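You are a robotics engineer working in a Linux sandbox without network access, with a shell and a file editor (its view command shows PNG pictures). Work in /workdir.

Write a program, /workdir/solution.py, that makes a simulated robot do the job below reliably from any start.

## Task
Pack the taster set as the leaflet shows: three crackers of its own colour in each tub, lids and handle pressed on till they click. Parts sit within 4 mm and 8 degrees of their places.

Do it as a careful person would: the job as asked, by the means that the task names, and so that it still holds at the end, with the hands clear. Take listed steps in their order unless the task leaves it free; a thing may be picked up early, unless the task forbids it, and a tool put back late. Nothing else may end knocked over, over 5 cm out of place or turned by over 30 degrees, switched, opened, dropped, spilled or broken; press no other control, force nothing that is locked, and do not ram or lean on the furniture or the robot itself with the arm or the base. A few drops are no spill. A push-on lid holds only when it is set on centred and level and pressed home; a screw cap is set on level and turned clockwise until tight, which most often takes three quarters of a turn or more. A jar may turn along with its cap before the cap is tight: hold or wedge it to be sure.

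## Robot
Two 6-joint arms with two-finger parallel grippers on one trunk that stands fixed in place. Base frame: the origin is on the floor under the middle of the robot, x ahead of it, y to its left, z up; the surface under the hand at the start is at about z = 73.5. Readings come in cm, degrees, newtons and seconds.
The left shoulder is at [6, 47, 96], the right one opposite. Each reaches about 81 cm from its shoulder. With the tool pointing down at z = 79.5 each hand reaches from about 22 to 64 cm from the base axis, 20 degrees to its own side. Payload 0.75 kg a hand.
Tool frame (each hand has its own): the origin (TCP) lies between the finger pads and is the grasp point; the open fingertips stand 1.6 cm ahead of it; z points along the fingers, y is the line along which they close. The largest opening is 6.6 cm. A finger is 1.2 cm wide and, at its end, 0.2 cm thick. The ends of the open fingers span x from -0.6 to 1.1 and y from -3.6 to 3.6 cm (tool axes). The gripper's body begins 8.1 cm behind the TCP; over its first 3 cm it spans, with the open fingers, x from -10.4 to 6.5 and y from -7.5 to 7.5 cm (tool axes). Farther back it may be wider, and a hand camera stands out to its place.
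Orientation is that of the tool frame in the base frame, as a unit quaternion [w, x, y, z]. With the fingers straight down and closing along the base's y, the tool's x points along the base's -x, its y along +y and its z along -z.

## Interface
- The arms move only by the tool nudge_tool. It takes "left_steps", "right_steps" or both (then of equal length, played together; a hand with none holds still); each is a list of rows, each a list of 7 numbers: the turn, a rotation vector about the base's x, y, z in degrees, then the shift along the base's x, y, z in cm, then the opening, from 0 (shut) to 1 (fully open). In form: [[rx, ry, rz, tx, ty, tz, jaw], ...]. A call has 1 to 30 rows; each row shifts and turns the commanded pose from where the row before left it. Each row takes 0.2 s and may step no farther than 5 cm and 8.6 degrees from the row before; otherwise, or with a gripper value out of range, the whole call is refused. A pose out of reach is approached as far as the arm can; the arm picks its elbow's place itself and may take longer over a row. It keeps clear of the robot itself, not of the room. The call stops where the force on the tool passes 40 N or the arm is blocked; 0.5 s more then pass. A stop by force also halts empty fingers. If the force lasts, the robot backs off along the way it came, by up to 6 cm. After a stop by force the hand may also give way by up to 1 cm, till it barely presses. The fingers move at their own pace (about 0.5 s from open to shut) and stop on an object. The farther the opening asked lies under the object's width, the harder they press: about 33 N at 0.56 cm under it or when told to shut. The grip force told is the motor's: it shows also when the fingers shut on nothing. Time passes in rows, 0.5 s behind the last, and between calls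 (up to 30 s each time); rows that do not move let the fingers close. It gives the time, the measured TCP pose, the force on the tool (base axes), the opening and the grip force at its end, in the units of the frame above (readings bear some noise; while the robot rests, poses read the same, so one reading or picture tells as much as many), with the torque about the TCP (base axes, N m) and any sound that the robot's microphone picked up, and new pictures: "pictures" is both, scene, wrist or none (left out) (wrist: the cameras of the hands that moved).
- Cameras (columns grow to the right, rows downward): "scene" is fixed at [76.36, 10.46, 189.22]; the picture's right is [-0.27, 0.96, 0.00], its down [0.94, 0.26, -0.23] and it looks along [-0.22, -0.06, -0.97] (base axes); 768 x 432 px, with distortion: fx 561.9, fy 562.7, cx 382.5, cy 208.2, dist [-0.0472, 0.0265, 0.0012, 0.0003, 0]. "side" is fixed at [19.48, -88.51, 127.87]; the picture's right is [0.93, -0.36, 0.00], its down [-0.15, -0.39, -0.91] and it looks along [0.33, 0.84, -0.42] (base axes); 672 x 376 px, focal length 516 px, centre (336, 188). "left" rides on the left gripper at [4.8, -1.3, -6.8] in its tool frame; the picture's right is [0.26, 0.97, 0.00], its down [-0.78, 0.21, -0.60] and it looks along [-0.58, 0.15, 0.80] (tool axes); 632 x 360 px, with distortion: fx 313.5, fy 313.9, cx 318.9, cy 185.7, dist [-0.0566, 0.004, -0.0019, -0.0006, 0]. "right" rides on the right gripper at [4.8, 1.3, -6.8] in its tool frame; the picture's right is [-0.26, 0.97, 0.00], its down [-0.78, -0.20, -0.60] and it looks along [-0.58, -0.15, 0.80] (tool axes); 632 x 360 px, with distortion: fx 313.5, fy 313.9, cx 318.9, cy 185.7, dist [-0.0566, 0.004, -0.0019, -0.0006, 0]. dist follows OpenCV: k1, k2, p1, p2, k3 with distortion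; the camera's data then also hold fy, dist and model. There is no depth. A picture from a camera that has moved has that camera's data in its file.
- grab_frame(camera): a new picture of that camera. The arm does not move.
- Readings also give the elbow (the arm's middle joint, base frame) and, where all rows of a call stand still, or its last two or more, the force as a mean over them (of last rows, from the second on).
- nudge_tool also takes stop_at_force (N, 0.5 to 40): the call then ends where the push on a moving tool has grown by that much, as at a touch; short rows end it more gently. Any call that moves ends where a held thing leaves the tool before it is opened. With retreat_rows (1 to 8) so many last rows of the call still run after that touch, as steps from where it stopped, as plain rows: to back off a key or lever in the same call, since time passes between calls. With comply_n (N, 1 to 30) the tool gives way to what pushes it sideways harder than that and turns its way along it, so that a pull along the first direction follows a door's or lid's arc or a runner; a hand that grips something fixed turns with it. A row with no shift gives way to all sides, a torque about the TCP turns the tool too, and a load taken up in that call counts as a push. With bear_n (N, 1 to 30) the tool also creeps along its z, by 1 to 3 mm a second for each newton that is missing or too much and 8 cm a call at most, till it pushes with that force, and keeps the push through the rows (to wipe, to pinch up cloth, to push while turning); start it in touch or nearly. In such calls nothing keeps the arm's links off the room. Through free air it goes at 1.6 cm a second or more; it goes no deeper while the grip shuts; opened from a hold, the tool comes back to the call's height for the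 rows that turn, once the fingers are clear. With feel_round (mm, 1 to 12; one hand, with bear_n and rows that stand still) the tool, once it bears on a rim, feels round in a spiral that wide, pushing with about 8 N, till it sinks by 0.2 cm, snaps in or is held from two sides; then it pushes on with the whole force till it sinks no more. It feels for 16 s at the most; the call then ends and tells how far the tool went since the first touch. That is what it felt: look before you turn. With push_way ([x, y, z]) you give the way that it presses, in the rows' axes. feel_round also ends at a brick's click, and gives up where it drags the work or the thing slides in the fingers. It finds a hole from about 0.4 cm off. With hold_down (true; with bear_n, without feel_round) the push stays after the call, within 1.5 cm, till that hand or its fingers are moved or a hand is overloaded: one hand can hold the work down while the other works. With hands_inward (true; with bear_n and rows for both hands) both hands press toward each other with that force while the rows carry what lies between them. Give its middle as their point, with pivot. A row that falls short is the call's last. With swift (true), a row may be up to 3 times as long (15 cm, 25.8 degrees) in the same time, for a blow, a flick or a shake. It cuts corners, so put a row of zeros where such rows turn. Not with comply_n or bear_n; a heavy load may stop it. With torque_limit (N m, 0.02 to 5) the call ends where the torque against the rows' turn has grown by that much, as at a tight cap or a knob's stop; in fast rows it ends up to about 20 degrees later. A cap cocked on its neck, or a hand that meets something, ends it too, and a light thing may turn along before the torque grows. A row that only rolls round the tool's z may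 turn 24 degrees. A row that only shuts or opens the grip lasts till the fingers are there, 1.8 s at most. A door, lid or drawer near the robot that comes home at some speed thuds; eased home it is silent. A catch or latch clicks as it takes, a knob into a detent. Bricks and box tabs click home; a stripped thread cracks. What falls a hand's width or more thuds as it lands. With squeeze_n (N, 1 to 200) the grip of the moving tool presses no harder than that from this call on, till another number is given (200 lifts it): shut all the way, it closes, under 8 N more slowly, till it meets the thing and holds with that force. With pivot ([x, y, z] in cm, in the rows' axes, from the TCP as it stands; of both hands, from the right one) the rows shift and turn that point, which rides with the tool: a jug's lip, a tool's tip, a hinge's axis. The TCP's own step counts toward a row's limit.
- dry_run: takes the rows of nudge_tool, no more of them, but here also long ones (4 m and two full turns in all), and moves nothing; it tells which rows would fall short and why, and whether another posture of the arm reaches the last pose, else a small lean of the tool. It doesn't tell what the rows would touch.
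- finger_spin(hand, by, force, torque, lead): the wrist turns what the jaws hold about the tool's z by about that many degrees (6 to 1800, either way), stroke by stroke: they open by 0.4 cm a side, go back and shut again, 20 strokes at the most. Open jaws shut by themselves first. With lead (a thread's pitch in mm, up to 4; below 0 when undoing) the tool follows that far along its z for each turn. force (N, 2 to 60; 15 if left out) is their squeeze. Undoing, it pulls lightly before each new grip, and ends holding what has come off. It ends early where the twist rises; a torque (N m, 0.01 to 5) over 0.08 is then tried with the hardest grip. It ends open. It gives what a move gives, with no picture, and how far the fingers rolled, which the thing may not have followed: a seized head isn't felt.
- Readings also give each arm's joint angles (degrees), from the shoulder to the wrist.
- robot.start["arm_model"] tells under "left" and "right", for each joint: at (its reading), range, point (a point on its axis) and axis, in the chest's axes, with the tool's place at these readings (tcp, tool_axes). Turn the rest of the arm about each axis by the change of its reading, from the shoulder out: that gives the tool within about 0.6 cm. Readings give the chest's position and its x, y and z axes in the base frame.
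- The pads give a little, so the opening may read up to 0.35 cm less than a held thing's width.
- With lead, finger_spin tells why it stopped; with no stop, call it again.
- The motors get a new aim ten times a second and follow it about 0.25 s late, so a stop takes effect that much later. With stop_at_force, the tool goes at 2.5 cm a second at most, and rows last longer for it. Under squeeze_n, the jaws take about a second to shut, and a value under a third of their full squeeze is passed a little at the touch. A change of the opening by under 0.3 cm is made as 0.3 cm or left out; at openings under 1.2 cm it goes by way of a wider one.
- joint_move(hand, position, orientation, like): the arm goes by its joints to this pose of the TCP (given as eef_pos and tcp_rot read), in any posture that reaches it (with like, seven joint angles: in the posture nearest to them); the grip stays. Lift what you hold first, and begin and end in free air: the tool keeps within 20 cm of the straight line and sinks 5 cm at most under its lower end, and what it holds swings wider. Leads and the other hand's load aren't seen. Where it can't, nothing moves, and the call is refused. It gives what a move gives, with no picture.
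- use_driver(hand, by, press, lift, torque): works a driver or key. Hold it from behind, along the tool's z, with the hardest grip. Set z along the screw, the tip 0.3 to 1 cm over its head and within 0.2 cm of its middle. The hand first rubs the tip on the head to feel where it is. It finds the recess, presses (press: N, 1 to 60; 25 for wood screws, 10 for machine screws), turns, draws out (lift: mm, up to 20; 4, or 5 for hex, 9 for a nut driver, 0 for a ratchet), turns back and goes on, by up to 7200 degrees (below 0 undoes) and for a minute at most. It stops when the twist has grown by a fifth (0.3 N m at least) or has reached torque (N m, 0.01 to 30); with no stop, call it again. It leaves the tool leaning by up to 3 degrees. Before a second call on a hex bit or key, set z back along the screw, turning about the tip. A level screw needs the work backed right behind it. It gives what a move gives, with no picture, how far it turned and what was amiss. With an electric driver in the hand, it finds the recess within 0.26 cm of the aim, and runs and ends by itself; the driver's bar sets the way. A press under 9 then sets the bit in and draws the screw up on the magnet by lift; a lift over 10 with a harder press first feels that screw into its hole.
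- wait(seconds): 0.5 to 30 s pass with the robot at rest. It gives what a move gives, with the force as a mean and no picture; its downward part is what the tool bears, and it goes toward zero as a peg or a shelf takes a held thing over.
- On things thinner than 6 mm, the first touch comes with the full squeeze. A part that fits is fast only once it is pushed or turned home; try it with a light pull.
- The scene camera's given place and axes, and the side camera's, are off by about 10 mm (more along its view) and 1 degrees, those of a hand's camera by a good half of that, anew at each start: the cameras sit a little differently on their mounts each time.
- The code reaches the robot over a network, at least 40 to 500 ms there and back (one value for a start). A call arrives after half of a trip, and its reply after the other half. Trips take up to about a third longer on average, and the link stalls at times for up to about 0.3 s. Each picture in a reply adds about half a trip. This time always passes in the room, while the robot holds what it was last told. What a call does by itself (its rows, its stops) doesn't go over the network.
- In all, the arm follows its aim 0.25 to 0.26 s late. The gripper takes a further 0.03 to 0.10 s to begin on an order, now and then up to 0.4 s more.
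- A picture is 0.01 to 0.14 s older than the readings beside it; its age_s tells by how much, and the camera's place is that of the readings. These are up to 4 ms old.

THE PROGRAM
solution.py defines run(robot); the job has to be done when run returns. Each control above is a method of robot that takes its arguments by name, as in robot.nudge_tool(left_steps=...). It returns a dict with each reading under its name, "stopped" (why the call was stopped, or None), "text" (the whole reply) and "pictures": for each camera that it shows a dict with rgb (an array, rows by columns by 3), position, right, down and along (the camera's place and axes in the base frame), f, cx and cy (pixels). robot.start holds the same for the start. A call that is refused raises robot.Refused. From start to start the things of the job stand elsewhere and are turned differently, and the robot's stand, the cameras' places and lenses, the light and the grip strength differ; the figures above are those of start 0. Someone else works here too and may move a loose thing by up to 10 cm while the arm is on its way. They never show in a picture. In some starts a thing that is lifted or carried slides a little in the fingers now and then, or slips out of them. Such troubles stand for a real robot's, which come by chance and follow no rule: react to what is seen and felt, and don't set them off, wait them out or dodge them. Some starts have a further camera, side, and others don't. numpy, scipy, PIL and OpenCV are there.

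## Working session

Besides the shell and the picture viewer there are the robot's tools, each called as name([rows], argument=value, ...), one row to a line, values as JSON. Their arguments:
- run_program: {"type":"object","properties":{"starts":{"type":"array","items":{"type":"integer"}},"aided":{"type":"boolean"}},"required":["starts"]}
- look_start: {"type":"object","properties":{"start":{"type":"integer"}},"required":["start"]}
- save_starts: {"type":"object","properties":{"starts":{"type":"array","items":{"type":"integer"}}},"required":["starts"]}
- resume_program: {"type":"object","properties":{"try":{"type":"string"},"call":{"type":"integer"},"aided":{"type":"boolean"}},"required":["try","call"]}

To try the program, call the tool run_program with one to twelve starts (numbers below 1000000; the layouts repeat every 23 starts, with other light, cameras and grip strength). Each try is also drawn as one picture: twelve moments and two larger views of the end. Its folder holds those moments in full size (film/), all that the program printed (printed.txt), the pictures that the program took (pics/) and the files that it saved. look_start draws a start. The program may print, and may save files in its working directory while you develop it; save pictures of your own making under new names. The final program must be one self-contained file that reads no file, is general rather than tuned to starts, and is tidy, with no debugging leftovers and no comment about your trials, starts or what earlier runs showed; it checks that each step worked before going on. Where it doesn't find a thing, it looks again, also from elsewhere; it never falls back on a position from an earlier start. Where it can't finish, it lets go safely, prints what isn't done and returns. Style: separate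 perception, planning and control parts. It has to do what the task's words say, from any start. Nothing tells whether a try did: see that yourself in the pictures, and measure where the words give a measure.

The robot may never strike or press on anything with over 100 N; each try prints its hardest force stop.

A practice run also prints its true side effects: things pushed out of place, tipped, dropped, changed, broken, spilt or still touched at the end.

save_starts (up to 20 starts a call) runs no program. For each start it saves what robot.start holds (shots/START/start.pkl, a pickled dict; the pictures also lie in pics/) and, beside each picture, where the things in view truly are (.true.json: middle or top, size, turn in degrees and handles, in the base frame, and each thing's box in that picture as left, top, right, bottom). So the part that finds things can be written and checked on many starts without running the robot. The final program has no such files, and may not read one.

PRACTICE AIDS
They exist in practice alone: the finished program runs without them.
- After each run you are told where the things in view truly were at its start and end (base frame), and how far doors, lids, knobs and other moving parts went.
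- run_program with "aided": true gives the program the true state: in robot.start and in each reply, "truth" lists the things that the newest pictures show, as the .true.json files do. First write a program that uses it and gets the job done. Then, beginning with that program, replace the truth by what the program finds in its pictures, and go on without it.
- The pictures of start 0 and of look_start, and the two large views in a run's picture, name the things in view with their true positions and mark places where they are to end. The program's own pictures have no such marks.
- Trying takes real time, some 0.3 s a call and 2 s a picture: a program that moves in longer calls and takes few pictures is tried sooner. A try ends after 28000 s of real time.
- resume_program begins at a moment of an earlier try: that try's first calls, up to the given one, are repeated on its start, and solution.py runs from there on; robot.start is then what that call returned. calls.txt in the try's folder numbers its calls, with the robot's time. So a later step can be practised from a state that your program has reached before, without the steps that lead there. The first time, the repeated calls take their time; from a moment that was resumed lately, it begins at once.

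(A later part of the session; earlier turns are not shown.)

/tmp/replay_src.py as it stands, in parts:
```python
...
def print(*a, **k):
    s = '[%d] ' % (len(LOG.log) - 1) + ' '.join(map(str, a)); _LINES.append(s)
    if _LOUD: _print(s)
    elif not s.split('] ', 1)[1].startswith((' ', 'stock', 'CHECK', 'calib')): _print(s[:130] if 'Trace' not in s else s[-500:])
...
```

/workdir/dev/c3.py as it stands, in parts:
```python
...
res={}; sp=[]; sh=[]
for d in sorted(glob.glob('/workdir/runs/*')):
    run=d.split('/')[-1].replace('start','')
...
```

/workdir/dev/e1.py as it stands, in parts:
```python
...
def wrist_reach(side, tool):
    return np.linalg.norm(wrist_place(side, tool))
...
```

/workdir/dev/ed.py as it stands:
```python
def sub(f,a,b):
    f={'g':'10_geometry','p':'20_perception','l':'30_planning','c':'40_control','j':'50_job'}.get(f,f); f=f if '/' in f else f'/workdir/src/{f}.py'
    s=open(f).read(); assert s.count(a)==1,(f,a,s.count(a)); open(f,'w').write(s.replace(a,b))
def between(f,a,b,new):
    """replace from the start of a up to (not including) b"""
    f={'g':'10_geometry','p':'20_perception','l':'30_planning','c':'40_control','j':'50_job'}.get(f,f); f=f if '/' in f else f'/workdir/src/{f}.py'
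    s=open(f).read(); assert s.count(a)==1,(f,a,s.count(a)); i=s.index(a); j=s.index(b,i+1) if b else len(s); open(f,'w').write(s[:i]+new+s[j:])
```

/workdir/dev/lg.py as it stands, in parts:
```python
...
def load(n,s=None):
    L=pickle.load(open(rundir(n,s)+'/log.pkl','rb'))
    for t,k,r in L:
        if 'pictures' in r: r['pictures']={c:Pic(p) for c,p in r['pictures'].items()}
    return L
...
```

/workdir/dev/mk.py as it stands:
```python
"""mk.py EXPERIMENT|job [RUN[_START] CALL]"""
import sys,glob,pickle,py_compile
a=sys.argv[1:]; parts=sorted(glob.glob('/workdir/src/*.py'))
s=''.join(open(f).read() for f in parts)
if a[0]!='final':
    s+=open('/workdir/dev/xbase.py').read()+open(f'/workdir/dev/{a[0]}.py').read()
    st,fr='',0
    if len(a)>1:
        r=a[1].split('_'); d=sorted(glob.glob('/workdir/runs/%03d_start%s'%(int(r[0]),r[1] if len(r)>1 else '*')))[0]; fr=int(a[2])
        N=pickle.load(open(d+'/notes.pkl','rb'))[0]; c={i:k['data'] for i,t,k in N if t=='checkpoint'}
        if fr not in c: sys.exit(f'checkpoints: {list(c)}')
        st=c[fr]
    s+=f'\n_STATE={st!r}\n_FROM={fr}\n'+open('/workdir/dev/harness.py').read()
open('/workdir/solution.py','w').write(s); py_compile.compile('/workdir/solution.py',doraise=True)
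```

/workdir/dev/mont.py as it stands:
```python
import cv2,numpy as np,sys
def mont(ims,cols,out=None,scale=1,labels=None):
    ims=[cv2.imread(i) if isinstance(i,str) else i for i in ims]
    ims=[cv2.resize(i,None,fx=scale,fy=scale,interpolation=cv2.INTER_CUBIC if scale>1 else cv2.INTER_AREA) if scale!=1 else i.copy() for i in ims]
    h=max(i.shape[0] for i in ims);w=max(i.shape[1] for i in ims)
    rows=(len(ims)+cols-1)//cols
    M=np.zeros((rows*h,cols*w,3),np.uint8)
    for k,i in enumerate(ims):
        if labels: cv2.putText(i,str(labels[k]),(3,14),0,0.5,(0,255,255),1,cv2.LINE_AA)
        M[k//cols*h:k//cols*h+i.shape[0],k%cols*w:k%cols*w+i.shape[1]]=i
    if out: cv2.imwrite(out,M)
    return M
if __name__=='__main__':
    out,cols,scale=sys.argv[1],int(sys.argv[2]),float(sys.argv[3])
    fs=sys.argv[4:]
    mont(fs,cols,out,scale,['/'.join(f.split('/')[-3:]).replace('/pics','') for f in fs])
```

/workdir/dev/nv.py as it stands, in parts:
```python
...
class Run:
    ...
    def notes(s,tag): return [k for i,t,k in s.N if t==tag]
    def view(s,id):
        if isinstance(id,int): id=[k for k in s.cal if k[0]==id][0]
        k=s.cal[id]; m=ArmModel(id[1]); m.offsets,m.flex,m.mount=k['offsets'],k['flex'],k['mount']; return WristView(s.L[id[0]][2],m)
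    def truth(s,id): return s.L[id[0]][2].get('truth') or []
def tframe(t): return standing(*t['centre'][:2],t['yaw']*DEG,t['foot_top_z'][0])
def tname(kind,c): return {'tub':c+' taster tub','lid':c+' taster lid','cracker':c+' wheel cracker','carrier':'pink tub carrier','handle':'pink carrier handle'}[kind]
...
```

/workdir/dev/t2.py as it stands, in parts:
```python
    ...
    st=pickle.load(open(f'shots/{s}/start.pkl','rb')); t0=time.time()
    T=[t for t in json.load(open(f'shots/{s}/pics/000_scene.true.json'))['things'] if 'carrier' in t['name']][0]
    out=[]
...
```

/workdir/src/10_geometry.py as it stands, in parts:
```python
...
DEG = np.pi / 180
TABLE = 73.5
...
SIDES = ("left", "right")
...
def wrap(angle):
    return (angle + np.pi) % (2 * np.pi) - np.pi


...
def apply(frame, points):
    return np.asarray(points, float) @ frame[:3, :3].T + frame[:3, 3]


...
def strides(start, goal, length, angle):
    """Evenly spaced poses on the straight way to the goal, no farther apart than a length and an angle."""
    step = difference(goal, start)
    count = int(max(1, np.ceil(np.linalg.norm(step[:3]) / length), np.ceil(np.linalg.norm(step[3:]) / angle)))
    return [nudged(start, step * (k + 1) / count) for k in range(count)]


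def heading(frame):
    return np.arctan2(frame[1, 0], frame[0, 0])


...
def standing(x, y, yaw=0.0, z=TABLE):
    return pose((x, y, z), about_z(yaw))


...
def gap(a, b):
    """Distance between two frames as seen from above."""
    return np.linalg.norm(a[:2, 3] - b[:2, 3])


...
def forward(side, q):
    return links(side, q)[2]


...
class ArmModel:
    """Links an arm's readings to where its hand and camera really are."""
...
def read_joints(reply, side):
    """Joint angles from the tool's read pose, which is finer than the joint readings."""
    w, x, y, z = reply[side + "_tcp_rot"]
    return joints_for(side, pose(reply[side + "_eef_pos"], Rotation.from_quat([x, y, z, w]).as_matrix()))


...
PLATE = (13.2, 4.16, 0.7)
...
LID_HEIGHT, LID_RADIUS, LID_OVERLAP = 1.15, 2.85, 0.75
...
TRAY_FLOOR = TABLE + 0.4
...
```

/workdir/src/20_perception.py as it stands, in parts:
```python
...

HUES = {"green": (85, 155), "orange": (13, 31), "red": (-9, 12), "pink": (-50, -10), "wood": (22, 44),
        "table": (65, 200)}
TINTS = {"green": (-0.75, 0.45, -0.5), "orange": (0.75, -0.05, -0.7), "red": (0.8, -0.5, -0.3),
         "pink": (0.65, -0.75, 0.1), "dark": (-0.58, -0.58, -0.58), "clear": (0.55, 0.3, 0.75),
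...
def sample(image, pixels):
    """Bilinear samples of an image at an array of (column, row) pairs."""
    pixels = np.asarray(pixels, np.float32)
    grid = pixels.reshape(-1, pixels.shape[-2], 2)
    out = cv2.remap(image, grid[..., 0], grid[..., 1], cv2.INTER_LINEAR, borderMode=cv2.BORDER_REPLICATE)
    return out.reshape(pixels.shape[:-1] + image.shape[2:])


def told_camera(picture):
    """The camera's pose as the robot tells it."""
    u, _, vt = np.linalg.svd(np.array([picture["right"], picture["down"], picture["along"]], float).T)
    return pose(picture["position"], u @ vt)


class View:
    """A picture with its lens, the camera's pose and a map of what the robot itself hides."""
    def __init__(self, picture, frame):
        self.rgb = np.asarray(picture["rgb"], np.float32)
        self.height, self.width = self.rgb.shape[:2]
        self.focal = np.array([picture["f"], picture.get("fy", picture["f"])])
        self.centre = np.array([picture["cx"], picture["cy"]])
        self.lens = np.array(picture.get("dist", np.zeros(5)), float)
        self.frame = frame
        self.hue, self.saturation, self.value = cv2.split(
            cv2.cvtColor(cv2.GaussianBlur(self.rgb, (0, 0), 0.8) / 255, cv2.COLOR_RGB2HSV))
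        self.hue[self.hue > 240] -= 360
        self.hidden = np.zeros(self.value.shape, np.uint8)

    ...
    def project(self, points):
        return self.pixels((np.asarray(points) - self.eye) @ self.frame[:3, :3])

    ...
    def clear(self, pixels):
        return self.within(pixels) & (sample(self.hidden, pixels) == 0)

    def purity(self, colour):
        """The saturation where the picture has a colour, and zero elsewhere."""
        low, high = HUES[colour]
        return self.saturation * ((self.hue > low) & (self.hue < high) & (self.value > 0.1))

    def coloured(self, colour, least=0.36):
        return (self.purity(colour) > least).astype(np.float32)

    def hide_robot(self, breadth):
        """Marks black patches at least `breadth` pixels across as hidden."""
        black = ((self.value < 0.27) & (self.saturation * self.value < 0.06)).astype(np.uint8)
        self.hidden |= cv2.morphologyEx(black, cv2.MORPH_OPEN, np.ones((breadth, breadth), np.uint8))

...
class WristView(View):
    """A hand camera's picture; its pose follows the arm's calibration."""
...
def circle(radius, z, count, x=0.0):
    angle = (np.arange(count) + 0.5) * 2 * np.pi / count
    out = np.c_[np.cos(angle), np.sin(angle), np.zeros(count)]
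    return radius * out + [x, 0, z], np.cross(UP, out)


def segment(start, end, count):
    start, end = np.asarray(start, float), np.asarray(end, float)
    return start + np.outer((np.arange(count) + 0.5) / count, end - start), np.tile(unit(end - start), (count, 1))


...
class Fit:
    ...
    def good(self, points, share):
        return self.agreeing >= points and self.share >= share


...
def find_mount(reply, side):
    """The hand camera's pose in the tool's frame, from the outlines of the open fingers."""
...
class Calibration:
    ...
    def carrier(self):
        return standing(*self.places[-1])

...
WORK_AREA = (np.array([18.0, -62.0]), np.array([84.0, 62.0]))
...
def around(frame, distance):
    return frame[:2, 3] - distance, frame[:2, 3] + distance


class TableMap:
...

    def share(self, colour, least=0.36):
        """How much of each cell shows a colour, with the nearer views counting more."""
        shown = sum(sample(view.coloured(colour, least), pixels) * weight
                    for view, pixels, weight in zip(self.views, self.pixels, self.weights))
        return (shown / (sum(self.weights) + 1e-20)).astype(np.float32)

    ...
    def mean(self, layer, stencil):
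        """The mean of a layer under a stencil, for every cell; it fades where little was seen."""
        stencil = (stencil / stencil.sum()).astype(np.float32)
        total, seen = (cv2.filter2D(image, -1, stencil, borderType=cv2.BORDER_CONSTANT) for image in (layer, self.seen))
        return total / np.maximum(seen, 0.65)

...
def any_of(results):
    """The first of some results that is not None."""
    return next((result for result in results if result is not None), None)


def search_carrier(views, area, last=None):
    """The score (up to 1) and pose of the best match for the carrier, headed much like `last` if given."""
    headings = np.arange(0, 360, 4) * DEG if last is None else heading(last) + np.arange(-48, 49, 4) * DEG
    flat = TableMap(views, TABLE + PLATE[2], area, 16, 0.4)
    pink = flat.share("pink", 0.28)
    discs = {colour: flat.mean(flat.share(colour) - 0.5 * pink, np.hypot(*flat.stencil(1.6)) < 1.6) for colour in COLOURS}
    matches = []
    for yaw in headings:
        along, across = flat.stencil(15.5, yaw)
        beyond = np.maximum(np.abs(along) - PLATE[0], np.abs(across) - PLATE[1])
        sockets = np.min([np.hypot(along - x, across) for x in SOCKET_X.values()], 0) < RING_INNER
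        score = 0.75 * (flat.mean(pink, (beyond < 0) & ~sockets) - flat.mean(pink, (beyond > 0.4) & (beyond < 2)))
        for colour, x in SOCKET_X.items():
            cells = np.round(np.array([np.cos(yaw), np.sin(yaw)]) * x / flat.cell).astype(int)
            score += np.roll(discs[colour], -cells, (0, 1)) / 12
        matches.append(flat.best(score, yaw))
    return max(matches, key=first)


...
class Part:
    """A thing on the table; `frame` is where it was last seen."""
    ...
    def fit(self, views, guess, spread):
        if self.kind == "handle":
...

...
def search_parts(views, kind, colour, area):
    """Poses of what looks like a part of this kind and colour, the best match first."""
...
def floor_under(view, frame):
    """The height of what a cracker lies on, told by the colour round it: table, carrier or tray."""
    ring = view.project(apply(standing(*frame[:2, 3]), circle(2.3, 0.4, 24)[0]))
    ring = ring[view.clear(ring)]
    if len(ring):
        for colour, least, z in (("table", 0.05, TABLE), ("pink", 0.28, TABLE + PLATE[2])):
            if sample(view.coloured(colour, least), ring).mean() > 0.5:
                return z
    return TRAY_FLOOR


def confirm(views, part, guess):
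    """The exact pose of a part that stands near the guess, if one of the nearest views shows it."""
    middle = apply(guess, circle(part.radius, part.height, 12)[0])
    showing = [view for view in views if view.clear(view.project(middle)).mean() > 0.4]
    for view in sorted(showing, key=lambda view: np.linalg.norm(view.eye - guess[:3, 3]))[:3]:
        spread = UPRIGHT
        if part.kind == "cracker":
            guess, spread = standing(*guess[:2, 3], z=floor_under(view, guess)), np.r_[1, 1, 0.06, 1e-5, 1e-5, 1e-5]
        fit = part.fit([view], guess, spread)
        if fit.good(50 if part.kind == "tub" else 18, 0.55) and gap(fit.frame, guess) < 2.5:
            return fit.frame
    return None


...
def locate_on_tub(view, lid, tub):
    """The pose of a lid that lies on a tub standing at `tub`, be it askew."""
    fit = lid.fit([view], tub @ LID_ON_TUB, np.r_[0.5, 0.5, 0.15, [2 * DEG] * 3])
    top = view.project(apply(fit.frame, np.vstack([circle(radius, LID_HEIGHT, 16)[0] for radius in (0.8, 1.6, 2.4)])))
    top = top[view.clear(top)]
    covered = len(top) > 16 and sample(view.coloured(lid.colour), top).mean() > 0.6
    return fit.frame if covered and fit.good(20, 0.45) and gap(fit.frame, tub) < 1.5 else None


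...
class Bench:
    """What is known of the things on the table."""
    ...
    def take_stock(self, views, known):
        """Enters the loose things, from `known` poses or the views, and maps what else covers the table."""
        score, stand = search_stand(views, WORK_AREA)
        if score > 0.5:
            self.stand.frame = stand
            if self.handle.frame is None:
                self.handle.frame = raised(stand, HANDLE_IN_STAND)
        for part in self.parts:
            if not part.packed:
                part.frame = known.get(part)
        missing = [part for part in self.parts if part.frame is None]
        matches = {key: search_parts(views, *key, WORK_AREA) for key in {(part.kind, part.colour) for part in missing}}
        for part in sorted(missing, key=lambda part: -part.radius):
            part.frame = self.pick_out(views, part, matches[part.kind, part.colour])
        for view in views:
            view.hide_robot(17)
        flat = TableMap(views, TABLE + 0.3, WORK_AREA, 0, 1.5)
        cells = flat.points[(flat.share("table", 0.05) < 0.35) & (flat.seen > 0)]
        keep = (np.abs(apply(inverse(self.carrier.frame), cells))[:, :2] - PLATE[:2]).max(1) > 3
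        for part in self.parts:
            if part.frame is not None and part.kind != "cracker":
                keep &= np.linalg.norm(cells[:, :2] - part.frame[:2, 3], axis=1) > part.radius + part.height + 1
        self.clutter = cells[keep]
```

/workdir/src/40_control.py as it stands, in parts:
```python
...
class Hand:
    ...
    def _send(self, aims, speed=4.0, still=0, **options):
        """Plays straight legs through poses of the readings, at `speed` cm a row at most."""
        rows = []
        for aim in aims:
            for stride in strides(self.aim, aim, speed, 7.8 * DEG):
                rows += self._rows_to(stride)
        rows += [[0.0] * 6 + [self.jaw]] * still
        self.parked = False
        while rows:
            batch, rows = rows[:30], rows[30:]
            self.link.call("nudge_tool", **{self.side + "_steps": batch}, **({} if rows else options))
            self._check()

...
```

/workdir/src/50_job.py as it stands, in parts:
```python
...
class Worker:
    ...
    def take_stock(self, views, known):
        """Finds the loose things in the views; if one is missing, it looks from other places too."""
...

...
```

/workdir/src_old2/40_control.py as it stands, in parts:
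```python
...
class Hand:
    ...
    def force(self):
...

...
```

```bash
cd /workdir/dev && cat pf.py lg.py | head -60; ls ../shots | wc -l; ls ../shots/600000 ../shots/600000/pics; cat > c4.py <<'E'
from nv import *
import glob
def table(rgb,lo=1.09,hi=1.25):
    s=cv2.blur(rgb,(5,5))[::3,::3].reshape(-1,3); g=2*s[:,1]/(s[:,0]+s[:,2]+1); t=s[(g>lo)&(g<hi)&(s[:,1]>70)]
    return np.r_[np.median(t/t[:,1:2],0)[[0,2]],np.median(t[:,1]),len(t)/len(s)]
out={}
S=[pickle.load(open(f,'rb')) for f in sorted(glob.glob('/workdir/shots/*/start.pkl'))]
for d in sorted(glob.glob('/workdir/runs/*')):
    run=d.split('/')[-1].replace('start','')
    if int(run[:3])<26: continue
    try: L=load(*run.split('_'))
    except Exception: continue
    if L[0][0]=='start': S.append(L[0][2])
for s in S:
    for c,p in s['pictures'].items(): out.setdefault(c,[]).append(table(p['rgb'].astype(np.float32),1.06,1.3))
for c,a in out.items():
    a=np.array(a); a=np.c_[a,2/(a[:,0]+a[:,1]),a[:,0]/a[:,1]]; print(c,len(a)); print(np.percentile(a,[0,2,16,50,84,98,100],axis=0).round(3).T.tolist())
E
time python c4.py
```

```text
import sys; sys.path.insert(0,'/workdir/dev')
from lg import *; G=lib(); globals().update(G)
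def models_of(d):
    M={}
    for h,(o,f,m) in d.items(): a=ArmModel(h); a.offsets,a.flex,a.mount=o,f,m; M[h]=a
    return M
def tr(r,name):
    t=[t for t in r['truth'] if all(w in t['name'] for w in name.split())][0]
    return standing(*t['centre'][:2],t['yaw']*DEG,t['foot_top_z'][0])
def overlay(v,frame,edges,S=4,half=None,raw=False,found=0):
    P=np.vstack([v.project(apply(frame,e.points)) for e in edges if len(e.points)])
    lo=np.maximum(P.min(0)-15,0).astype(int); hi=np.minimum(P.max(0)+15,[v.width,v.height]).astype(int)
    if half: c=((lo+hi)//2); lo=np.maximum(c-half,0); hi=lo+2*half
    im=cv2.resize(np.clip(v.rgb[lo[1]:hi[1],lo[0]:hi[0],::-1],0,255).astype(np.uint8),None,fx=S,fy=S,interpolation=cv2.INTER_CUBIC)
    if not raw:
        for p in P: cv2.circle(im,tuple(np.round(((p-lo+.5)*S-.5)*4).astype(int)),4,(255,255,0),-1,cv2.LINE_AA,2)
    if found:
        for e in edges:
            for p in find_edges(v,frame,e,found)[1]: cv2.circle(im,tuple(np.round(((p-lo+.5)*S-.5)*4).astype(int)),4,(0,255,255),-1,cv2.LINE_AA,2)
    return im
def pfit(views,frame,outline,g,gs,spread,wob=(.04,.1*DEG),reaches=(6,4,3,2,2)):
    """outline(g,eye) must keep its point set for small changes of g"""
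    g=np.array(g,float); g0=g.copy(); n=len(g); frames=[frame.copy() for v in views]; W=np.zeros((len(views),6)); D=np.zeros(6)
    for reach in reaches:
        rows=[];rs=[]
        for k,v in enumerate(views):
            F=nudged(frame,D+W[k]); eye=apply(inverse(F),v.eye); E=outline(g,eye); Es=[outline(g+e*1e-5,eye) for e in np.eye(n)]
            for i,e in enumerate(E):
                p,u,nn,w,_=find_edges(v,F,e,reach)
                if not len(p): continue
                idx=np.argmin(np.linalg.norm(p[:,None]-e.points[None],axis=2),1)
                f=lambda F,P:((v.project(apply(F,P))-u)*nn).sum(1)
                r=f(F,p); J=np.zeros((len(r),n+6+6*len(views)))
                for a in range(n): J[:,a]=(f(F,Es[a][i].points[idx])-r)/1e-5
                for a in range(6): J[:,n+a]=J[:,n+6+6*k+a]=(f(nudged(F,np.eye(6)[a]*1e-5),p)-r)/1e-5
                rows.append(J*np.sqrt(w)[:,None]); rs.append(r*np.sqrt(w))
        J=np.vstack(rows); r=np.concatenate(rs); x=np.r_[g-g0,D,W.ravel()]; P=1/np.r_[gs,spread,np.tile(np.repeat(wob,3),len(views))]**2; d=np.zeros(len(x))
        for sc in np.geomspace(reach,max(.5,reach/5),8):
            w=1/(1+((r+J@d)/sc)**2); H=(J.T*w)@J+np.diag(P); d=-np.linalg.solve(H,(J.T*w)@r+P*x)
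        x=x+d; g=g0+x[:n]; D=x[n:n+6]; W=x[n+6:].reshape(-1,6)
    print('n',len(r),'med',np.median(abs(r+J@d)).round(2),'g',g.round(3).tolist(),'+-',np.sqrt(np.diag(np.linalg.inv(H)))[:n].round(3),'D',D*np.r_[1,1,1,[57.3]*3]); print(W*np.r_[1,1,1,[57.3]*3])
    return g,[nudged(frame,D+w) for w in W]
def cone_sides(eye,r0,z0,r1,z1,n,x=0.0):
    e=eye-[x,0,0]; k=(r1-r0)/(z1-z0); d=np.hypot(*e[:2]); c=(r0+k*(e[2]-z0))/d
    if abs(c)>=1: return np.zeros((0,3)),np.zeros((0,3))
    a=np.arctan2(e[1],e[0]); out=[]
    for s in(-1,1):
        u=np.array([np.cos(a+s*np.arccos(c)),np.sin(a+s*np.arccos(c)),0]); out.append(segment(u*r0+[x,0,z0],u*r1+[x,0,z1],n))
    return joined(out)
def ray(v,px):
    n=cv2.undistortPoints(np.array([[px]],float),np.array([[v.focal[0],0,v.centre[0]],[0,v.focal[1],v.centre[1]],[0,0,1]]),v.lens)[0,0]
    return v.frame[:3,:3]@unit(np.r_[n,1])
def tri(obs):
    A=0;b=0
    for v,px in obs:
        d=ray(v,px); P=np.eye(3)-np.outer(d,d); A=A+P; b=b+P@v.eye
    return np.linalg.solve(A,b)
def tube(c,r,eye):
    p,t=c; to=eye-p; to=to-t*np.sum(to*t,1)[:,None]; d=np.linalg.norm(to,axis=1)[:,None]; to=to/d; s=np.cross(t,to)
    return [(p+r*(r/d*to+k*np.sqrt(1-(r/d)**2)*s),t) for k in(-1,1)]
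43
../shots/600000:
pics
start.pkl

../shots/600000/pics:
000_left.json
000_left.png
000_left.true.json
000_right.json
000_right.png
000_right.true.json
000_scene.json
000_scene.png
000_scene.true.json
000_side.json
000_side.png
000_side.true.json
scene 85
[[0.782, 0.795, 0.817, 0.851, 0.88, 0.915, 0.923], [0.801, 0.81, 0.844, 0.876, 0.919, 0.939, 0.962], [119.16, 124.898, 132.154, 147.64, 163.24, 180.466, 188.32], [0.195, 0.206, 0.246, 0.306, 0.406, 0.539, 0.567], [1.131, 1.134, 1.147, 1.156, 1.171, 1.188, 1.192], [0.828, 0.843, 0.89, 0.968, 1.046, 1.121, 1.145]]
right 85
[[0.741, 0.786, 0.823, 0.855, 0.872, 0.894, 0.917], [0.804, 0.821, 0.837, 0.874, 0.906, 0.951, 1.003], [125.48, 128.0, 141.487, 158.6, 174.747, 190.715, 208.76], [0.106, 0.358, 0.482, 0.52, 0.561, 0.595, 0.625], [1.12, 1.124, 1.147, 1.16, 1.176, 1.192, 1.194], [0.739, 0.846, 0.903, 0.982, 1.042, 1.076, 1.113]]
left 85
[[0.761, 0.79, 0.82, 0.845, 0.873, 0.914, 0.983], [0.783, 0.798, 0.826, 0.861, 0.899, 0.925, 0.932], [102.32, 104.497, 121.811, 139.04, 153.306, 176.115, 202.06], [0.266, 0.299, 0.35, 0.422, 0.485, 0.531, 0.567], [1.133, 1.136, 1.158, 1.169, 1.187, 1.202, 1.202], [0.822, 0.861, 0.909, 0.978, 1.052, 1.133, 1.255]]
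side 85
[[0.746, 0.781, 0.819, 0.846, 0.878, 0.911, 0.933], [0.793, 0.798, 0.838, 0.869, 0.912, 0.941, 0.951], [124.4, 129.931, 141.246, 154.96, 169.309, 189.402, 198.06], [0.083, 0.156, 0.281, 0.333, 0.365, 0.465, 0.527], [1.13, 1.132, 1.148, 1.163, 1.184, 1.194, 1.199], [0.789, 0.835, 0.908, 0.972, 1.045, 1.124, 1.147]]
real	0m6.357s
user	0m4.555s
sys	0m1.369s
```

```bash
cd /workdir && cp -r src src_old7 && cd dev && cat lg.py xbase.py && python - <<'E'
from ed import *
sub('p','''HUES = {"green": (85, 155), "orange": (13, 31), "red": (-9, 12), "pink": (-50, -10), "wood": (22, 44),
        "table": (65, 200)}
''','''# Each colour's range of hues in degrees, and the saturation that it has at the least.
PAINTS = {"green": (85, 155, 0.36), "orange": (13, 31, 0.52), "red": (-9, 12, 0.36), "pink": (-50, -10, 0.28),
          "wood": (22, 44, 0.36), "table": (65, 200, 0.05)}
TABLE_RGB = np.float32([0.85, 1.0, 0.88])
''')
sub('p','''def told_camera(picture):''','''def balanced(rgb):
    """A picture without its camera's colour cast, going by the pale green of the table."""
    spots = cv2.blur(rgb, (5, 5))[::3, ::3].reshape(-1, 3)
    greenness = 2 * spots[:, 1] / (spots[:, 0] + spots[:, 2] + 1)
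    table = spots[(greenness > 1.09) & (greenness < 1.25) & (spots[:, 1] > 70)]
    return rgb * TABLE_RGB / np.median(table / table[:, 1:2], 0) if len(table) > 0.02 * len(spots) else rgb


def told_camera(picture):''')
sub('p','''self.rgb = np.asarray(picture["rgb"], np.float32)''','''self.rgb = balanced(np.asarray(picture["rgb"], np.float32))''')
sub('p','''        low, high = HUES[colour]
''','''        low, high, _ = PAINTS[colour]
''')
sub('p','''    def coloured(self, colour, least=0.36):
        return (self.purity(colour) > least).astype(np.float32)
''','''    def coloured(self, colour):
        return (self.purity(colour) > PAINTS[colour][2]).astype(np.float32)

    def share(self, colour, points, fewest=1):
        """How many of those of some points that are open to view show a colour, from 0 to 1."""
        pixels = self.project(points)
        pixels = pixels[self.clear(pixels)]
        return sample(self.coloured(colour), pixels).mean() if len(pixels) >= fewest else 0.0
''')
sub('p','''    def share(self, colour, least=0.36):''','''    def share(self, colour):''')
sub('p','''sample(view.coloured(colour, least), pixels) * weight''','''sample(view.coloured(colour), pixels) * weight''')
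sub('p','''flat.share("pink", 0.28)''','''flat.share("pink")''')
sub('p','''flat.share("table", 0.05)''','''flat.share("table")''')
between('p','''    ring = view.project(apply(standing(*frame[:2, 3]), circle(2.3, 0.4, 24)[0]))''','''def confirm''','''    ring = apply(standing(*frame[:2, 3]), circle(2.3, 0.4, 24)[0])
    floors = (("table", TABLE), ("pink", TABLE + PLATE[2]))
    return next((z for colour, z in floors if view.share(colour, ring) > 0.5), TRAY_FLOOR)


''')
between('p','''    top = view.project(apply(fit.frame, np.vstack([circle(radius, LID_HEIGHT''','''    return fit.frame if covered''','''    covered = view.share(lid.colour, apply(fit.frame, disc(2.4, LID_HEIGHT)), 17) > 0.6
''')
sub('p','''def segment(start, end, count):''','''def disc(radius, z):
    return np.vstack([circle(radius * share / 3, z, 16)[0] for share in (1, 2, 3)])


def segment(start, end, count):''')
E
cd .. && grep -n "HUES" -r src dev/job.py dev/xbase.py dev/harness.py
```

```text
import pickle,glob,cv2,numpy as np,sys
sys.path.insert(0,'/workdir/dev')
from mont import mont
np.set_printoptions(precision=2,suppress=True,linewidth=220)
def rundir(n,s=None): return sorted(glob.glob('/workdir/runs/%03d_start%s'%(int(n),'*' if s is None else s)))[0]
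class Pic(dict):
    def __getitem__(s,k):
        v=dict.__getitem__(s,k)
        return cv2.imdecode(v,1) if k=='rgb' and v.ndim<3 else v
def load(n,s=None):
    L=pickle.load(open(rundir(n,s)+'/log.pkl','rb'))
    for t,k,r in L:
        if 'pictures' in r: r['pictures']={c:Pic(p) for c,p in r['pictures'].items()}
    return L
def lib():
    g={}
    for f in sorted(glob.glob('/workdir/src/*.py')): exec(compile(open(f).read(),f,'exec'),g)
    return g
if __name__=='__main__':
    L=load(*sys.argv[1].split('_')); out,cols,scale=sys.argv[2],int(sys.argv[3]),float(sys.argv[4]); ims=[];lab=[]
    for a in sys.argv[5:]:
        r=a.split(':')[0].split('-')
        for i in range(int(r[0]),min(int(r[-1])+1,len(L))):
          for c,p in L[i][2].get('pictures',{}).items():
            if ':' in a and a.split(':')[1]!=c: continue
            ims.append(p['rgb'][...,::-1].copy()); lab.append(f'{i} {c}')
    mont(ims,cols,out,scale,lab); print(lab)

def dd(a,b): return difference(a,b)*np.r_[1,1,1,[57.3]*3]
def tframe(t): return standing(*t['centre'][:2],t['yaw']*DEG,t['foot_top_z'][0])
def tname(p): return {'tub':p.colour+' taster tub','lid':p.colour+' taster lid','cracker':p.colour+' wheel cracker','carrier':'pink tub carrier','handle':'pink carrier handle'}.get(p.kind,'?')
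def tnear(p,F=None):
    F=p.frame if F is None else F
    ts=[t for t in LOG.newest if t['name']==tname(p)]
    return min(ts,key=lambda t:np.linalg.norm(tframe(t)[:3,3]-F[:3,3])) if ts and F is not None else None
def terr(p,F=None):
    F=p.frame if F is None else F; t=tnear(p,F)
    return 'T?' if t is None else 'Terr %s tilt %s'%(F[:3,3]-tframe(t)[:3,3],t['tilt'])
```

```bash
cd /workdir/dev && cat > c5.py <<'E'
"""stock and find-again offline with the current code"""
from nv import *
import glob
def faceshare(v,F,c): return v.share(c,apply(F,disc(0.9,1.5)))
runs=[d.split('/')[-1].replace('start','') for d in sorted(glob.glob('/workdir/runs/*')) if int(d.split('/')[-1][:3]) in (26,31,33,34)]
runs=runs[int(sys.argv[1])::2]
FS=[];
for run in runs:
    R=Run(run)
    if R.L[1][0]=='skipped': continue
    si=[i for i,t,k in R.N if t=='stock'][0]; ids=R.notes('stock')[0]['ids']
    cal={}
    for i,t,k in R.N:
        if t=='view' and i>si and k['id'][1] not in cal: cal[k['id'][1]]=k
    last={}
    for i,t,k in R.N:
        if t=='view' and i<=si: last[k['id'][1]]=k
    views=[]
    for id in ids:
        k=last[id[1]]; m=ArmModel(id[1]); m.offsets,m.flex,m.mount=k['offsets'],k['flex'],k['mount']; views.append(WristView(R.L[id[0]][2],m))
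    T={}
    for n,k,rep in R.L[:si+1]:
        for t in rep.get('truth') or []: T[(t['name'],round(t['centre'][0]),round(t['centre'][1]))]=t
    T=list(T.values())
    b=Bench(); b.carrier.frame=[k for i,t,k in R.N if t=='carrier' and i<=si and k['found'] is not None][-1]['found']; b.carrier.frame=standing(*b.carrier.frame[:2,3],heading(b.carrier.frame))
    b.take_stock(views,{})
    errs=[]
    for p in b.parts:
        ts=[t for t in T if t['name']==tname(p.kind,p.colour)]
        errs.append(-1 if p.frame is None else min(np.linalg.norm(p.frame[:2,3]-t['centre'][:2]) for t in ts))
        if p.kind=='cracker' and p.frame is not None:
            v=min([v for v in views if v.clear(v.project(apply(p.frame,circle(1.5,1.65,12)[0]))).mean()>.4],key=lambda v:np.linalg.norm(v.eye-p.frame[:3,3])); FS.append((faceshare(v,p.frame,p.colour),run,p.colour,'stock'))
    bad=[]; n=0; worst=0
    for k in R.notes('again'):
        v=R.view(k['id']); p=Part(*k['part']); p.frame=k['last']
        if p.kind=='lid' and p.frame[2,3]>TABLE+3: continue
        ms=search_parts([v],p.kind,p.colour,around(p.frame,12)); ms=sorted(ms,key=partial(gap,p.frame))+[p.frame]
        old=k['found']; new=any_of(confirm([v],p,m) for m in ms if old is None or gap(m,old)<2.5); n+=1
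        if old is None:
            if new is not None and p.kind!='cracker': bad.append((k['id'][0],str(p),'newly found'))
        elif new is None: bad.append((k['id'][0],str(p),'lost'))
        else:
            worst=max(worst,gap(new,old))
            if gap(new,old)>.15: bad.append((k['id'][0],str(p),round(gap(new,old),2)))
            if p.kind=='cracker': FS.append((faceshare(v,new,p.colour),run,p.colour,k['id'][0]))
    print(run,'stock err min %.1f max %.1f'%(min(errs),max(errs)),'stand',b.stand.frame is not None,'clutter',len(b.clutter),'again',n,'worst %.2f'%worst,bad,flush=True)
print([(round(float(a),2),*b) for a,*b in sorted(FS,key=first)[:14]],len(FS))
E
(timeout 570 python c5.py 0 > /tmp/c5a.txt 2>&1 &  timeout 570 python c5.py 1 > /tmp/c5b.txt 2>&1; wait); cat /tmp/c5a.txt /tmp/c5b.txt
```

```text
026_10832 stock err min 0.6 max 0.9 stand True clutter 601 again 30 worst 0.31 [(101, 'green cracker', np.float64(0.22)), (147, 'green cracker', np.float64(0.27)), (149, 'green cracker', np.float64(0.26)), (202, 'green cracker', np.float64(0.31)), (204, 'green cracker', np.float64(0.29))]
026_2303 stock err min 0.1 max 0.7 stand True clutter 560 again 30 worst 0.02 []
026_4014 stock err min 0.2 max 0.5 stand True clutter 606 again 30 worst 0.03 []
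026_5706 stock err min 0.1 max 1.0 stand True clutter 629 again 30 worst 0.01 []
026_7422 stock err min 0.2 max 0.6 stand True clutter 618 again 30 worst 0.02 []
026_9126 stock err min 0.2 max 0.6 stand True clutter 592 again 31 worst 0.01 []
031_11661 stock err min 0.3 max 1.0 stand True clutter 616 again 30 worst 0.03 []
031_20011 stock err min 0.1 max 0.5 stand True clutter 439 again 30 worst 0.02 []
031_31337 stock err min 0.4 max 1.2 stand True clutter 560 again 30 worst 0.01 []
031_42424 stock err min 0.1 max 0.6 stand True clutter 625 again 32 worst 0.01 []
031_64646 stock err min 0.2 max 0.6 stand True clutter 638 again 31 worst 0.24 [(96, 'green cracker', np.float64(0.23)), (98, 'green cracker', np.float64(0.18)), (152, 'green cracker', np.float64(0.23)), (155, 'green cracker', np.float64(0.22)), (207, 'green cracker', np.float64(0.24)), (209, 'green cracker', np.float64(0.23))]
031_86868 stock err min 0.4 max 1.1 stand True clutter 650 again 30 worst 0.01 []
033_400001 stock err min 0.3 max 1.3 stand True clutter 497 again 30 worst 0.01 []
033_420013 stock err min 0.6 max 1.7 stand True clutter 573 again 30 worst 0.01 []
033_440025 stock err min 0.1 max 0.6 stand True clutter 515 again 30 worst 0.02 []
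033_460037 stock err min 0.2 max 1.8 stand True clutter 565 again 30 worst 0.02 []
033_480049 stock err min 0.2 max 0.6 stand True clutter 620 again 30 worst 0.01 []
033_500061 stock err min 0.2 max 0.7 stand True clutter 593 again 30 worst 0.01 []
034_520073 stock err min 0.3 max 1.2 stand True clutter 734 again 37 worst 0.04 [(115, 'orange cracker', 'lost'), (116, 'orange cracker', 'lost'), (117, 'orange cracker', 'lost'), (119, 'orange cracker', 'lost'), (229, 'orange cracker', 'lost'), (230, 'orange cracker', 'lost'), (232, 'orange cracker', 'lost'), (235, 'orange cracker', 'lost')]
034_540085 stock err min 0.7 max 1.0 stand True clutter 622 again 43 worst 0.01 []
034_560097 stock err min 0.0 max 0.5 stand True clutter 454 again 38 worst 0.03 []
[(0.89, '026_5706', 'orange', 'stock'), (0.91, '031_20011', 'orange', 228), (0.91, '031_20011', 'green', 'stock'), (0.91, '034_560097', 'green', 193), (0.91, '034_560097', 'green', 191), (0.91, '031_20011', 'green', 101), (0.92, '033_460037', 'green', 'stock'), (0.92, '034_540085', 'green', 263), (0.92, '033_420013', 'green', 'stock'), (0.92, '031_31337', 'green', 110), (0.92, '034_560097', 'green', 'stock'), (0.92, '034_540085', 'green', 'stock'), (0.93, '031_20011', 'green', 105), (0.94, '031_20011', 'orange', 223)] 581
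026_11661 stock err min 0.2 max 0.8 stand True clutter 608 again 0 worst 0.00 []
026_3156 stock err min 0.4 max 0.9 stand True clutter 541 again 33 worst 0.05 []
026_4867 stock err min 0.2 max 1.9 stand True clutter 587 again 34 worst 0.03 []
026_6568 stock err min 0.8 max 1.4 stand True clutter 617 again 29 worst 0.02 []
026_8274 stock err min 0.1 max 0.7 stand True clutter 531 again 30 worst 0.02 []
026_9980 stock err min 0.4 max 0.7 stand True clutter 572 again 30 worst 0.01 []
031_123456 stock err min 0.2 max 1.5 stand True clutter 629 again 30 worst 0.01 []
031_234567 stock err min 0.8 max 1.5 stand True clutter 632 again 32 worst 0.02 []
031_345678 stock err min 0.3 max 1.1 stand True clutter 655 again 30 worst 0.01 []
031_53535 stock err min 0.3 max 1.9 stand True clutter 538 again 30 worst 0.02 []
031_75757 stock err min 0.2 max 0.6 stand True clutter 563 again 30 worst 0.03 []
031_97979 stock err min 0.3 max 1.0 stand True clutter 608 again 30 worst 0.01 []
033_410007 stock err min 0.3 max 1.0 stand True clutter 550 again 30 worst 0.01 []
033_430019 stock err min 0.4 max 1.1 stand True clutter 639 again 30 worst 0.01 []
033_450031 stock err min 1.0 max 1.5 stand True clutter 614 again 30 worst 0.02 []
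033_470043 stock err min 0.1 max 1.5 stand True clutter 644 again 30 worst 0.01 []
033_490055 stock err min 0.2 max 0.6 stand True clutter 605 again 30 worst 0.32 [(94, 'green cracker', np.float64(0.16)), (145, 'green cracker', np.float64(0.32)), (147, 'green cracker', np.float64(0.31))]
033_510067 stock err min 0.2 max 1.1 stand True clutter 577 again 30 worst 0.02 []
034_530079 stock err min 0.3 max 0.7 stand True clutter 593 again 34 worst 0.01 []
034_550091 stock err min 0.3 max 0.9 stand True clutter 473 again 6 worst 0.00 []
034_570103 stock err min 0.1 max 1.0 stand True clutter 630 again 9 worst 0.00 []
[(0.89, '033_410007', 'green', 'stock'), (0.89, '031_123456', 'green', 96), (0.9, '031_123456', 'green', 93), (0.91, '033_450031', 'green', 'stock'), (0.91, '026_6568', 'green', 'stock'), (0.92, '031_234567', 'green', 'stock'), (0.92, '033_490055', 'orange', 'stock'), (0.92, '026_9980', 'green', 'stock'), (0.92, '026_8274', 'orange', 'stock'), (0.93, '033_470043', 'red', 'stock'), (0.93, '033_450031', 'green', 94), (0.93, '031_123456', 'red', 'stock'), (0.93, '033_450031', 'orange', 161), (0.93, '033_450031', 'green', 'stock')] 515
```

```bash
cd /workdir/dev && python - <<'E'
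from ed import *
sub('p','''        if fit.good(50 if part.kind == "tub" else 18, 0.55) and gap(fit.frame, guess) < 2.5:
            return fit.frame
''','''        painted = part.kind == "tub" or view.share(part.colour, apply(fit.frame, disc(0.6 * part.radius, part.height))) > 0.6
        if painted and fit.good(50 if part.kind == "tub" else 18, 0.55) and gap(fit.frame, guess) < 2.5:
            return fit.frame
''')
E
cat > c6.py <<'E'
from nv import *
import glob,json
for run in ('26_10832','31_64646','33_490055'):
    R=Run(run)
    for k in R.notes('again'):
        if k['part'][0]!='cracker' or k['found'] is None: continue
        v=R.view(k['id']); p=Part(*k['part']); p.frame=k['last']; old=k['found']; new=confirm([v],p,old)
        ts=[t for t in R.truth(k['id']) if t['name']==tname(*k['part'])]
        if not ts: continue
        t=min(ts,key=lambda t:gap(tframe(t),old))
        if gap(new,old)>.1 or k['id'][0]<115: print(run,k['id'][0],p,'old',old[:3,3]-tframe(t)[:3,3],'new',new[:3,3]-tframe(t)[:3,3])
# scene search
S=[(f,pickle.load(open(f,'rb'))) for f in sorted(glob.glob('/workdir/shots/*/start.pkl'))]
o=[]
for f,s in S:
    p=s['pictures']['scene']; v=View(p,told_camera(p)); v.hide_robot(5); sc,F=search_carrier([v],WORK_AREA)
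    T=json.load(open(f.replace('start.pkl','pics/000_scene.true.json'))); T=T if isinstance(T,list) else T[list(T)[0]]
    t=[t for t in T if t['name']=='pink tub carrier']
    o.append((round(sc,2),round(float(np.hypot(*(F[:2,3]-t[0]['centre'][:2]))),1) if t else None,round(wrap(heading(F)-t[0]['yaw']*DEG)/DEG) if t else None))
    m=[find_mount(s,side) is not None for side in SIDES]
    if not all(m): print(f,'mount',m)
print(o)
E
timeout 570 python c6.py
```

```text
26_10832 99 green cracker old [-0.17 -0.37 -0.  ] new [-0.17 -0.37  0.  ]
26_10832 101 green cracker old [ 0.05 -0.39 -0.39] new [-0.16 -0.38  0.  ]
26_10832 147 green cracker old [ 0.16 -0.48 -0.4 ] new [-0.02 -0.29 -0.01]
26_10832 149 green cracker old [ 0.18 -0.46 -0.39] new [-0.03 -0.31 -0.01]
26_10832 202 green cracker old [ 0.38 -0.41 -0.4 ] new [ 0.07 -0.44 -0.  ]
26_10832 204 green cracker old [ 0.38 -0.34 -0.39] new [ 0.09 -0.41 -0.01]
31_64646 96 green cracker old [ 0.35 -0.08 -0.4 ] new [ 0.2   0.09 -0.  ]
31_64646 98 green cracker old [ 0.34 -0.1  -0.39] new [ 0.21  0.04 -0.01]
31_64646 113 orange cracker old [ 0.18  0.1  -0.  ] new [0.17 0.1  0.  ]
31_64646 152 green cracker old [ 0.46  0.19 -0.4 ] new [ 0.23  0.15 -0.  ]
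31_64646 155 green cracker old [ 0.44  0.2  -0.39] new [ 0.22  0.16 -0.01]
31_64646 207 green cracker old [ 0.48  0.06 -0.4 ] new [ 0.25  0.09 -0.01]
31_64646 209 green cracker old [ 0.51  0.08 -0.39] new [ 0.29  0.1  -0.01]
33_490055 94 green cracker old [-0.    0.09 -0.4 ] new [-0.16  0.1  -0.  ]
33_490055 96 green cracker old [-0.12  0.07 -0.  ] new [-0.12  0.06 -0.  ]
33_490055 111 orange cracker old [-0.19  0.16 -0.  ] new [-0.21  0.16  0.  ]
33_490055 113 orange cracker old [-0.22  0.15 -0.  ] new [-0.24  0.15  0.  ]
33_490055 145 green cracker old [ 0.22  0.16 -0.4 ] new [-0.1   0.19 -0.01]
33_490055 147 green cracker old [ 0.31  0.22 -0.39] new [ 0.    0.21 -0.01]Traceback (most recent call last):
  File "/workdir/dev/c6.py", line 18, in <module>
    t=[t for t in T if t['name']=='pink tub carrier']
                  ^
TypeError: 'float' object is not iterable
```

```bash
cd /workdir/dev && head -c 400 ../shots/600000/pics/000_scene.true.json; echo; python - <<'E'
s=open('c6.py').read()
s=s.replace("for run in ('26_10832','31_64646','33_490055')","for run in ()").replace("T[list(T)[0]]","[x for x in T.values() if isinstance(x,list) and x and isinstance(x[0],dict)][0]")
open('c6.py','w').write(s)
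E
timeout 570 python c6.py
```

```text
{"time_s": 0.0, "things": [{"name": "pink tub carrier", "centre": [46.8, 8.3, 74.7], "size": [26.4, 8.4, 2.5], "yaw": 165.0, "tilt": 0, "foot_top_z": [73.5, 76.0], "box": [284, 154, 359, 269]}, {"name": "green taster tub", "centre": [55.2, -28.6, 77.1], "size": [5.1, 5.1, 7.2], "yaw": 59.0, "tilt": 0, "foot_top_z": [73.5, 80.7], "box": [470, 174, 497, 201]}, {"name": "green wheel cracker", "centre
[(0.88, 0.8, 2), (0.49, 1.8, 2), (0.74, 1.3, 1), (0.85, 1.0, -2), (0.85, 0.5, 0), (0.86, 0.9, -2), (0.9, 3.2, 1), (0.89, 0.5, 2), (0.86, 3.6, -2), (0.68, 0.7, 0), (0.93, 0.8, 1), (0.84, 1.8, 2), (0.86, 2.1, 2), (0.71, 2.4, -1), (0.9, 3.4, -1), (0.9, 2.3, -1), (0.3, 35.0, 94), (0.9, 1.4, 2), (0.93, 0.8, 0), (0.93, 3.0, -1), (0.92, 1.7, -1), (0.92, 1.8, 2), (0.82, 1.4, -2), (0.89, 1.8, 2), (0.88, 0.4, 2), (0.48, 1.7, 2), (0.7, 0.9, 0), (0.82, 1.5, -1), (0.9, 2.3, -2), (0.85, 1.8, 1), (0.91, 0.4, 0), (0.72, 1.5, 1), (0.81, 2.0, 2), (0.86, 2.2, 0), (0.87, 3.6, -2), (0.87, 1.4, 1), (0.67, 1.1, 2), (0.87, 0.4, -2), (0.93, 2.5, 0), (0.88, 2.8, 1), (0.93, 3.7, 2), (0.87, 2.6, 1), (0.9, 2.3, 0)]
```

```bash
cd /workdir/dev && grep -n "!!\|Packing" ../runs/034_start550091/dbg.txt | head; cat u6.py; python - <<'E'
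from nv import *
R=Run('34_550091')
for i,(n,k,r) in enumerate(R.L):
    if r.get('stopped'):
        print(i,r['stopped'])
        side='left' if 'left_steps' in k else 'right'
        print(np.array(k[side+'_steps']).round(1))
        for j in (i-1,i):
            q=read_joints(R.L[j][2],side); print(q/DEG,wrist_reach(side,forward(side,q)),R.L[j][2][side+'_eef_pos'],R.L[j][2][side+'_force'])
        print(r['text'][:600])
        break
E
```

```text
20:[35] !! stopped in row 4 (left hand): the force on the tool passed its limit at 40 N (the readings are from after the stop); the commanded pose is now the measured one None
21:[35] Packing the red tub: stopped in row 4 (left hand): the force on the tool passed its limit at 40 N (the readings are from after the stop).
65:[106] Packing the green tub: the green tub has slipped out of the fingers.
90:[154] Packing the green tub: the green tub is not to be seen.
103:[172] Packing the green tub: there is no way to move the green tub.
117:[203] Packing the green tub: the green tub is not to be seen.
from nv import *
import sys
R=Run(sys.argv[1]); side=sys.argv[2]; a,b=int(sys.argv[3]),int(sys.argv[4])
k=[k for i,t,k in R.N if t=='view' and k['id'][1]==side and i<=b][-1]; m=ArmModel(side); m.offsets,m.flex,m.mount=k['offsets'],k['flex'],k['mount']
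print(m.offsets/DEG,m.flex/DEG)
for i in range(a,b):
    n,kk,r=R.L[i]; T=m.true_pose(read_joints(r,side))
    print(i,n,len(kk.get(side+'_steps',[])),'tcp',T[:3,3],'az/lean',np.array(azimuth_and_lean(T))/DEG,'q',r[side+'_joint angles'],'F',r[side+'_force'],'w',r[side+'_gripper_width'],r['stopped'],r.get('heard') or '')
35 stopped in row 4 (left hand): the force on the tool passed its limit at 40 N (the readings are from after the stop); the commanded pose is now the measured one
[[-0.6 -0.8 -0.2  0.  -0.   4.6  0. ]
 [ 0.   0.1 -0.1 -0.2  0.2  2.8  0. ]
 [-0.5 -0.6 -0.1  0.  -0.   3.4  0. ]
 [ 0.   0.  -0.1 -0.2  0.2  2.8  0. ]
 [ 0.2  0.3  0.  -0.2  0.  -0.5  0. ]
 [ 0.1  0.   0.4 -2.2 -1.5 -0.   0. ]
 [-0.1  0.1  0.3 -2.8 -0.9 -0.2  0. ]
 [-0.   0.1  0.3 -2.7 -0.8 -1.9  0. ]
 [-0.   0.1  0.3 -2.7 -0.6 -1.8  0. ]
 [-0.   0.1  0.3 -2.7 -0.4  0.4  0. ]
 [ 0.4  0.3  0.2 -1.4  0.   1.   0. ]
 [-0.   0.   0.2 -1.4 -0.1  1.1  0. ]
 [-0.4 -0.1  0.2 -2.6 -0.3  0.2  0. ]
 [-0.   0.1  0.3 -2.6 -0.   0.2  0. ]
 [ 0.   0.1  0.3 -2.6  0.1 -0.1  0. ]
 [ 0.   0.1  0.3 -2.5  0.2 -0.1  0. ]
 [ 0.   0.1  0.3 -2.4  0.3 -1.7  0. ]
 [ 0.   0.  -0.  -0.   0.  -0.   0. ]
 [ 1.3  0.5  0.  -0.1  0.2 -4.5  0. ]
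 [ 0.   0.   0.  -0.   0.  -3.3  0. ]]
[-37.94  66.47  39.62   1.56  48.97  -3.91] 58.73538892282146 [59.19, 6.05, 76.11] [-17.8, 14.0, 4.7]
[-37.93  62.37  41.23   1.48  52.81  -3.86] 58.520115768957176 [58.69, 6.45, 79.29] [-1.4, 1.7, 1.2]
clock: 89.3
left_eef_pos: [58.69, 6.45, 79.29]
left_tcp_rot: [0.195, 0.292, 0.934, -0.062]
left_force: [-1.4, 1.7, 1.2]
left_wrist_torque: [0.15, 0.14, -0.02]
left_gripper_width: 5.7
left_grasp_force: 23.1
left_joint angles: [37.9, 62.4, 0.0, 41.1, -1.5, 53.0, 3.8]
left_elbow: [29.12, 28.99, 104.59]
right_eef_pos: [27.48, -36.5, 102.64]
right_tcp_rot: [-0.018, -0.228, 0.974, -0.005]
right_force: [4.0, 2.1, 3.2]
right_wrist_torque: [-0.12, 0.26, 0.02]
right_gripper_width: 6.6
right_grasp_force: 0.1
right_joint angles: [26.2, -20.9, 0.0, 117.7, -0.1, 85.4, -0.2]
right_elbow: [1.4, -49.29, 126.1]
```

```bash
cd /workdir/dev && python - <<'E'
from ed import *
sub('c','''        """Plays straight legs through poses of the readings, at `speed` cm a row at most."""
        rows = []
        for aim in aims:
            for stride in strides(self.aim, aim, speed, 7.8 * DEG):
''','''        """Plays straight legs through poses of the readings, at `speed` cm a row at most.

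        A stretched arm goes slowly, because its joints' friction then reads as a large force.
        """
        rows = []
        for aim in aims:
            stretched = max(wrist_reach(self.side, end) for end in (self.aim, aim)) > 57.5
            for stride in strides(self.aim, aim, min(speed, 1.1) if stretched else speed, 7.8 * DEG):
''')
E
cd .. && python dev/mk.py job && python -c "print([(s,s%23) for s in (520073,550091,11661,610003,620009,630011,640013,650017,660019,670023,680029,690031)])"
```

```text
[(520073, 20), (550091, 0), (11661, 0), (610003, 20), (620009, 21), (630011, 18), (640013, 15), (650017, 14), (660019, 11), (670023, 10), (680029, 11), (690031, 8)]
```

```bash
cd /workdir && python -c "
a=sorted(s%23 for s in (400001, 410007, 420013, 430019, 440025, 450031, 460037, 470043, 480049, 490055, 500061, 510067)); print(a)
rest=[k for k in range(23) if k not in a and k not in (20,0)]; print(rest)
print([next(s for s in range(610000+10000*i,620000+10000*i) if s%23==k) for i,k in enumerate(rest)])"
```

```text
[8, 9, 10, 11, 12, 13, 14, 15, 16, 17, 18, 19]
[1, 2, 3, 4, 5, 6, 7, 21, 22]
[610007, 620013, 630019, 640002, 650008, 660014, 670020, 680016, 690022]
```

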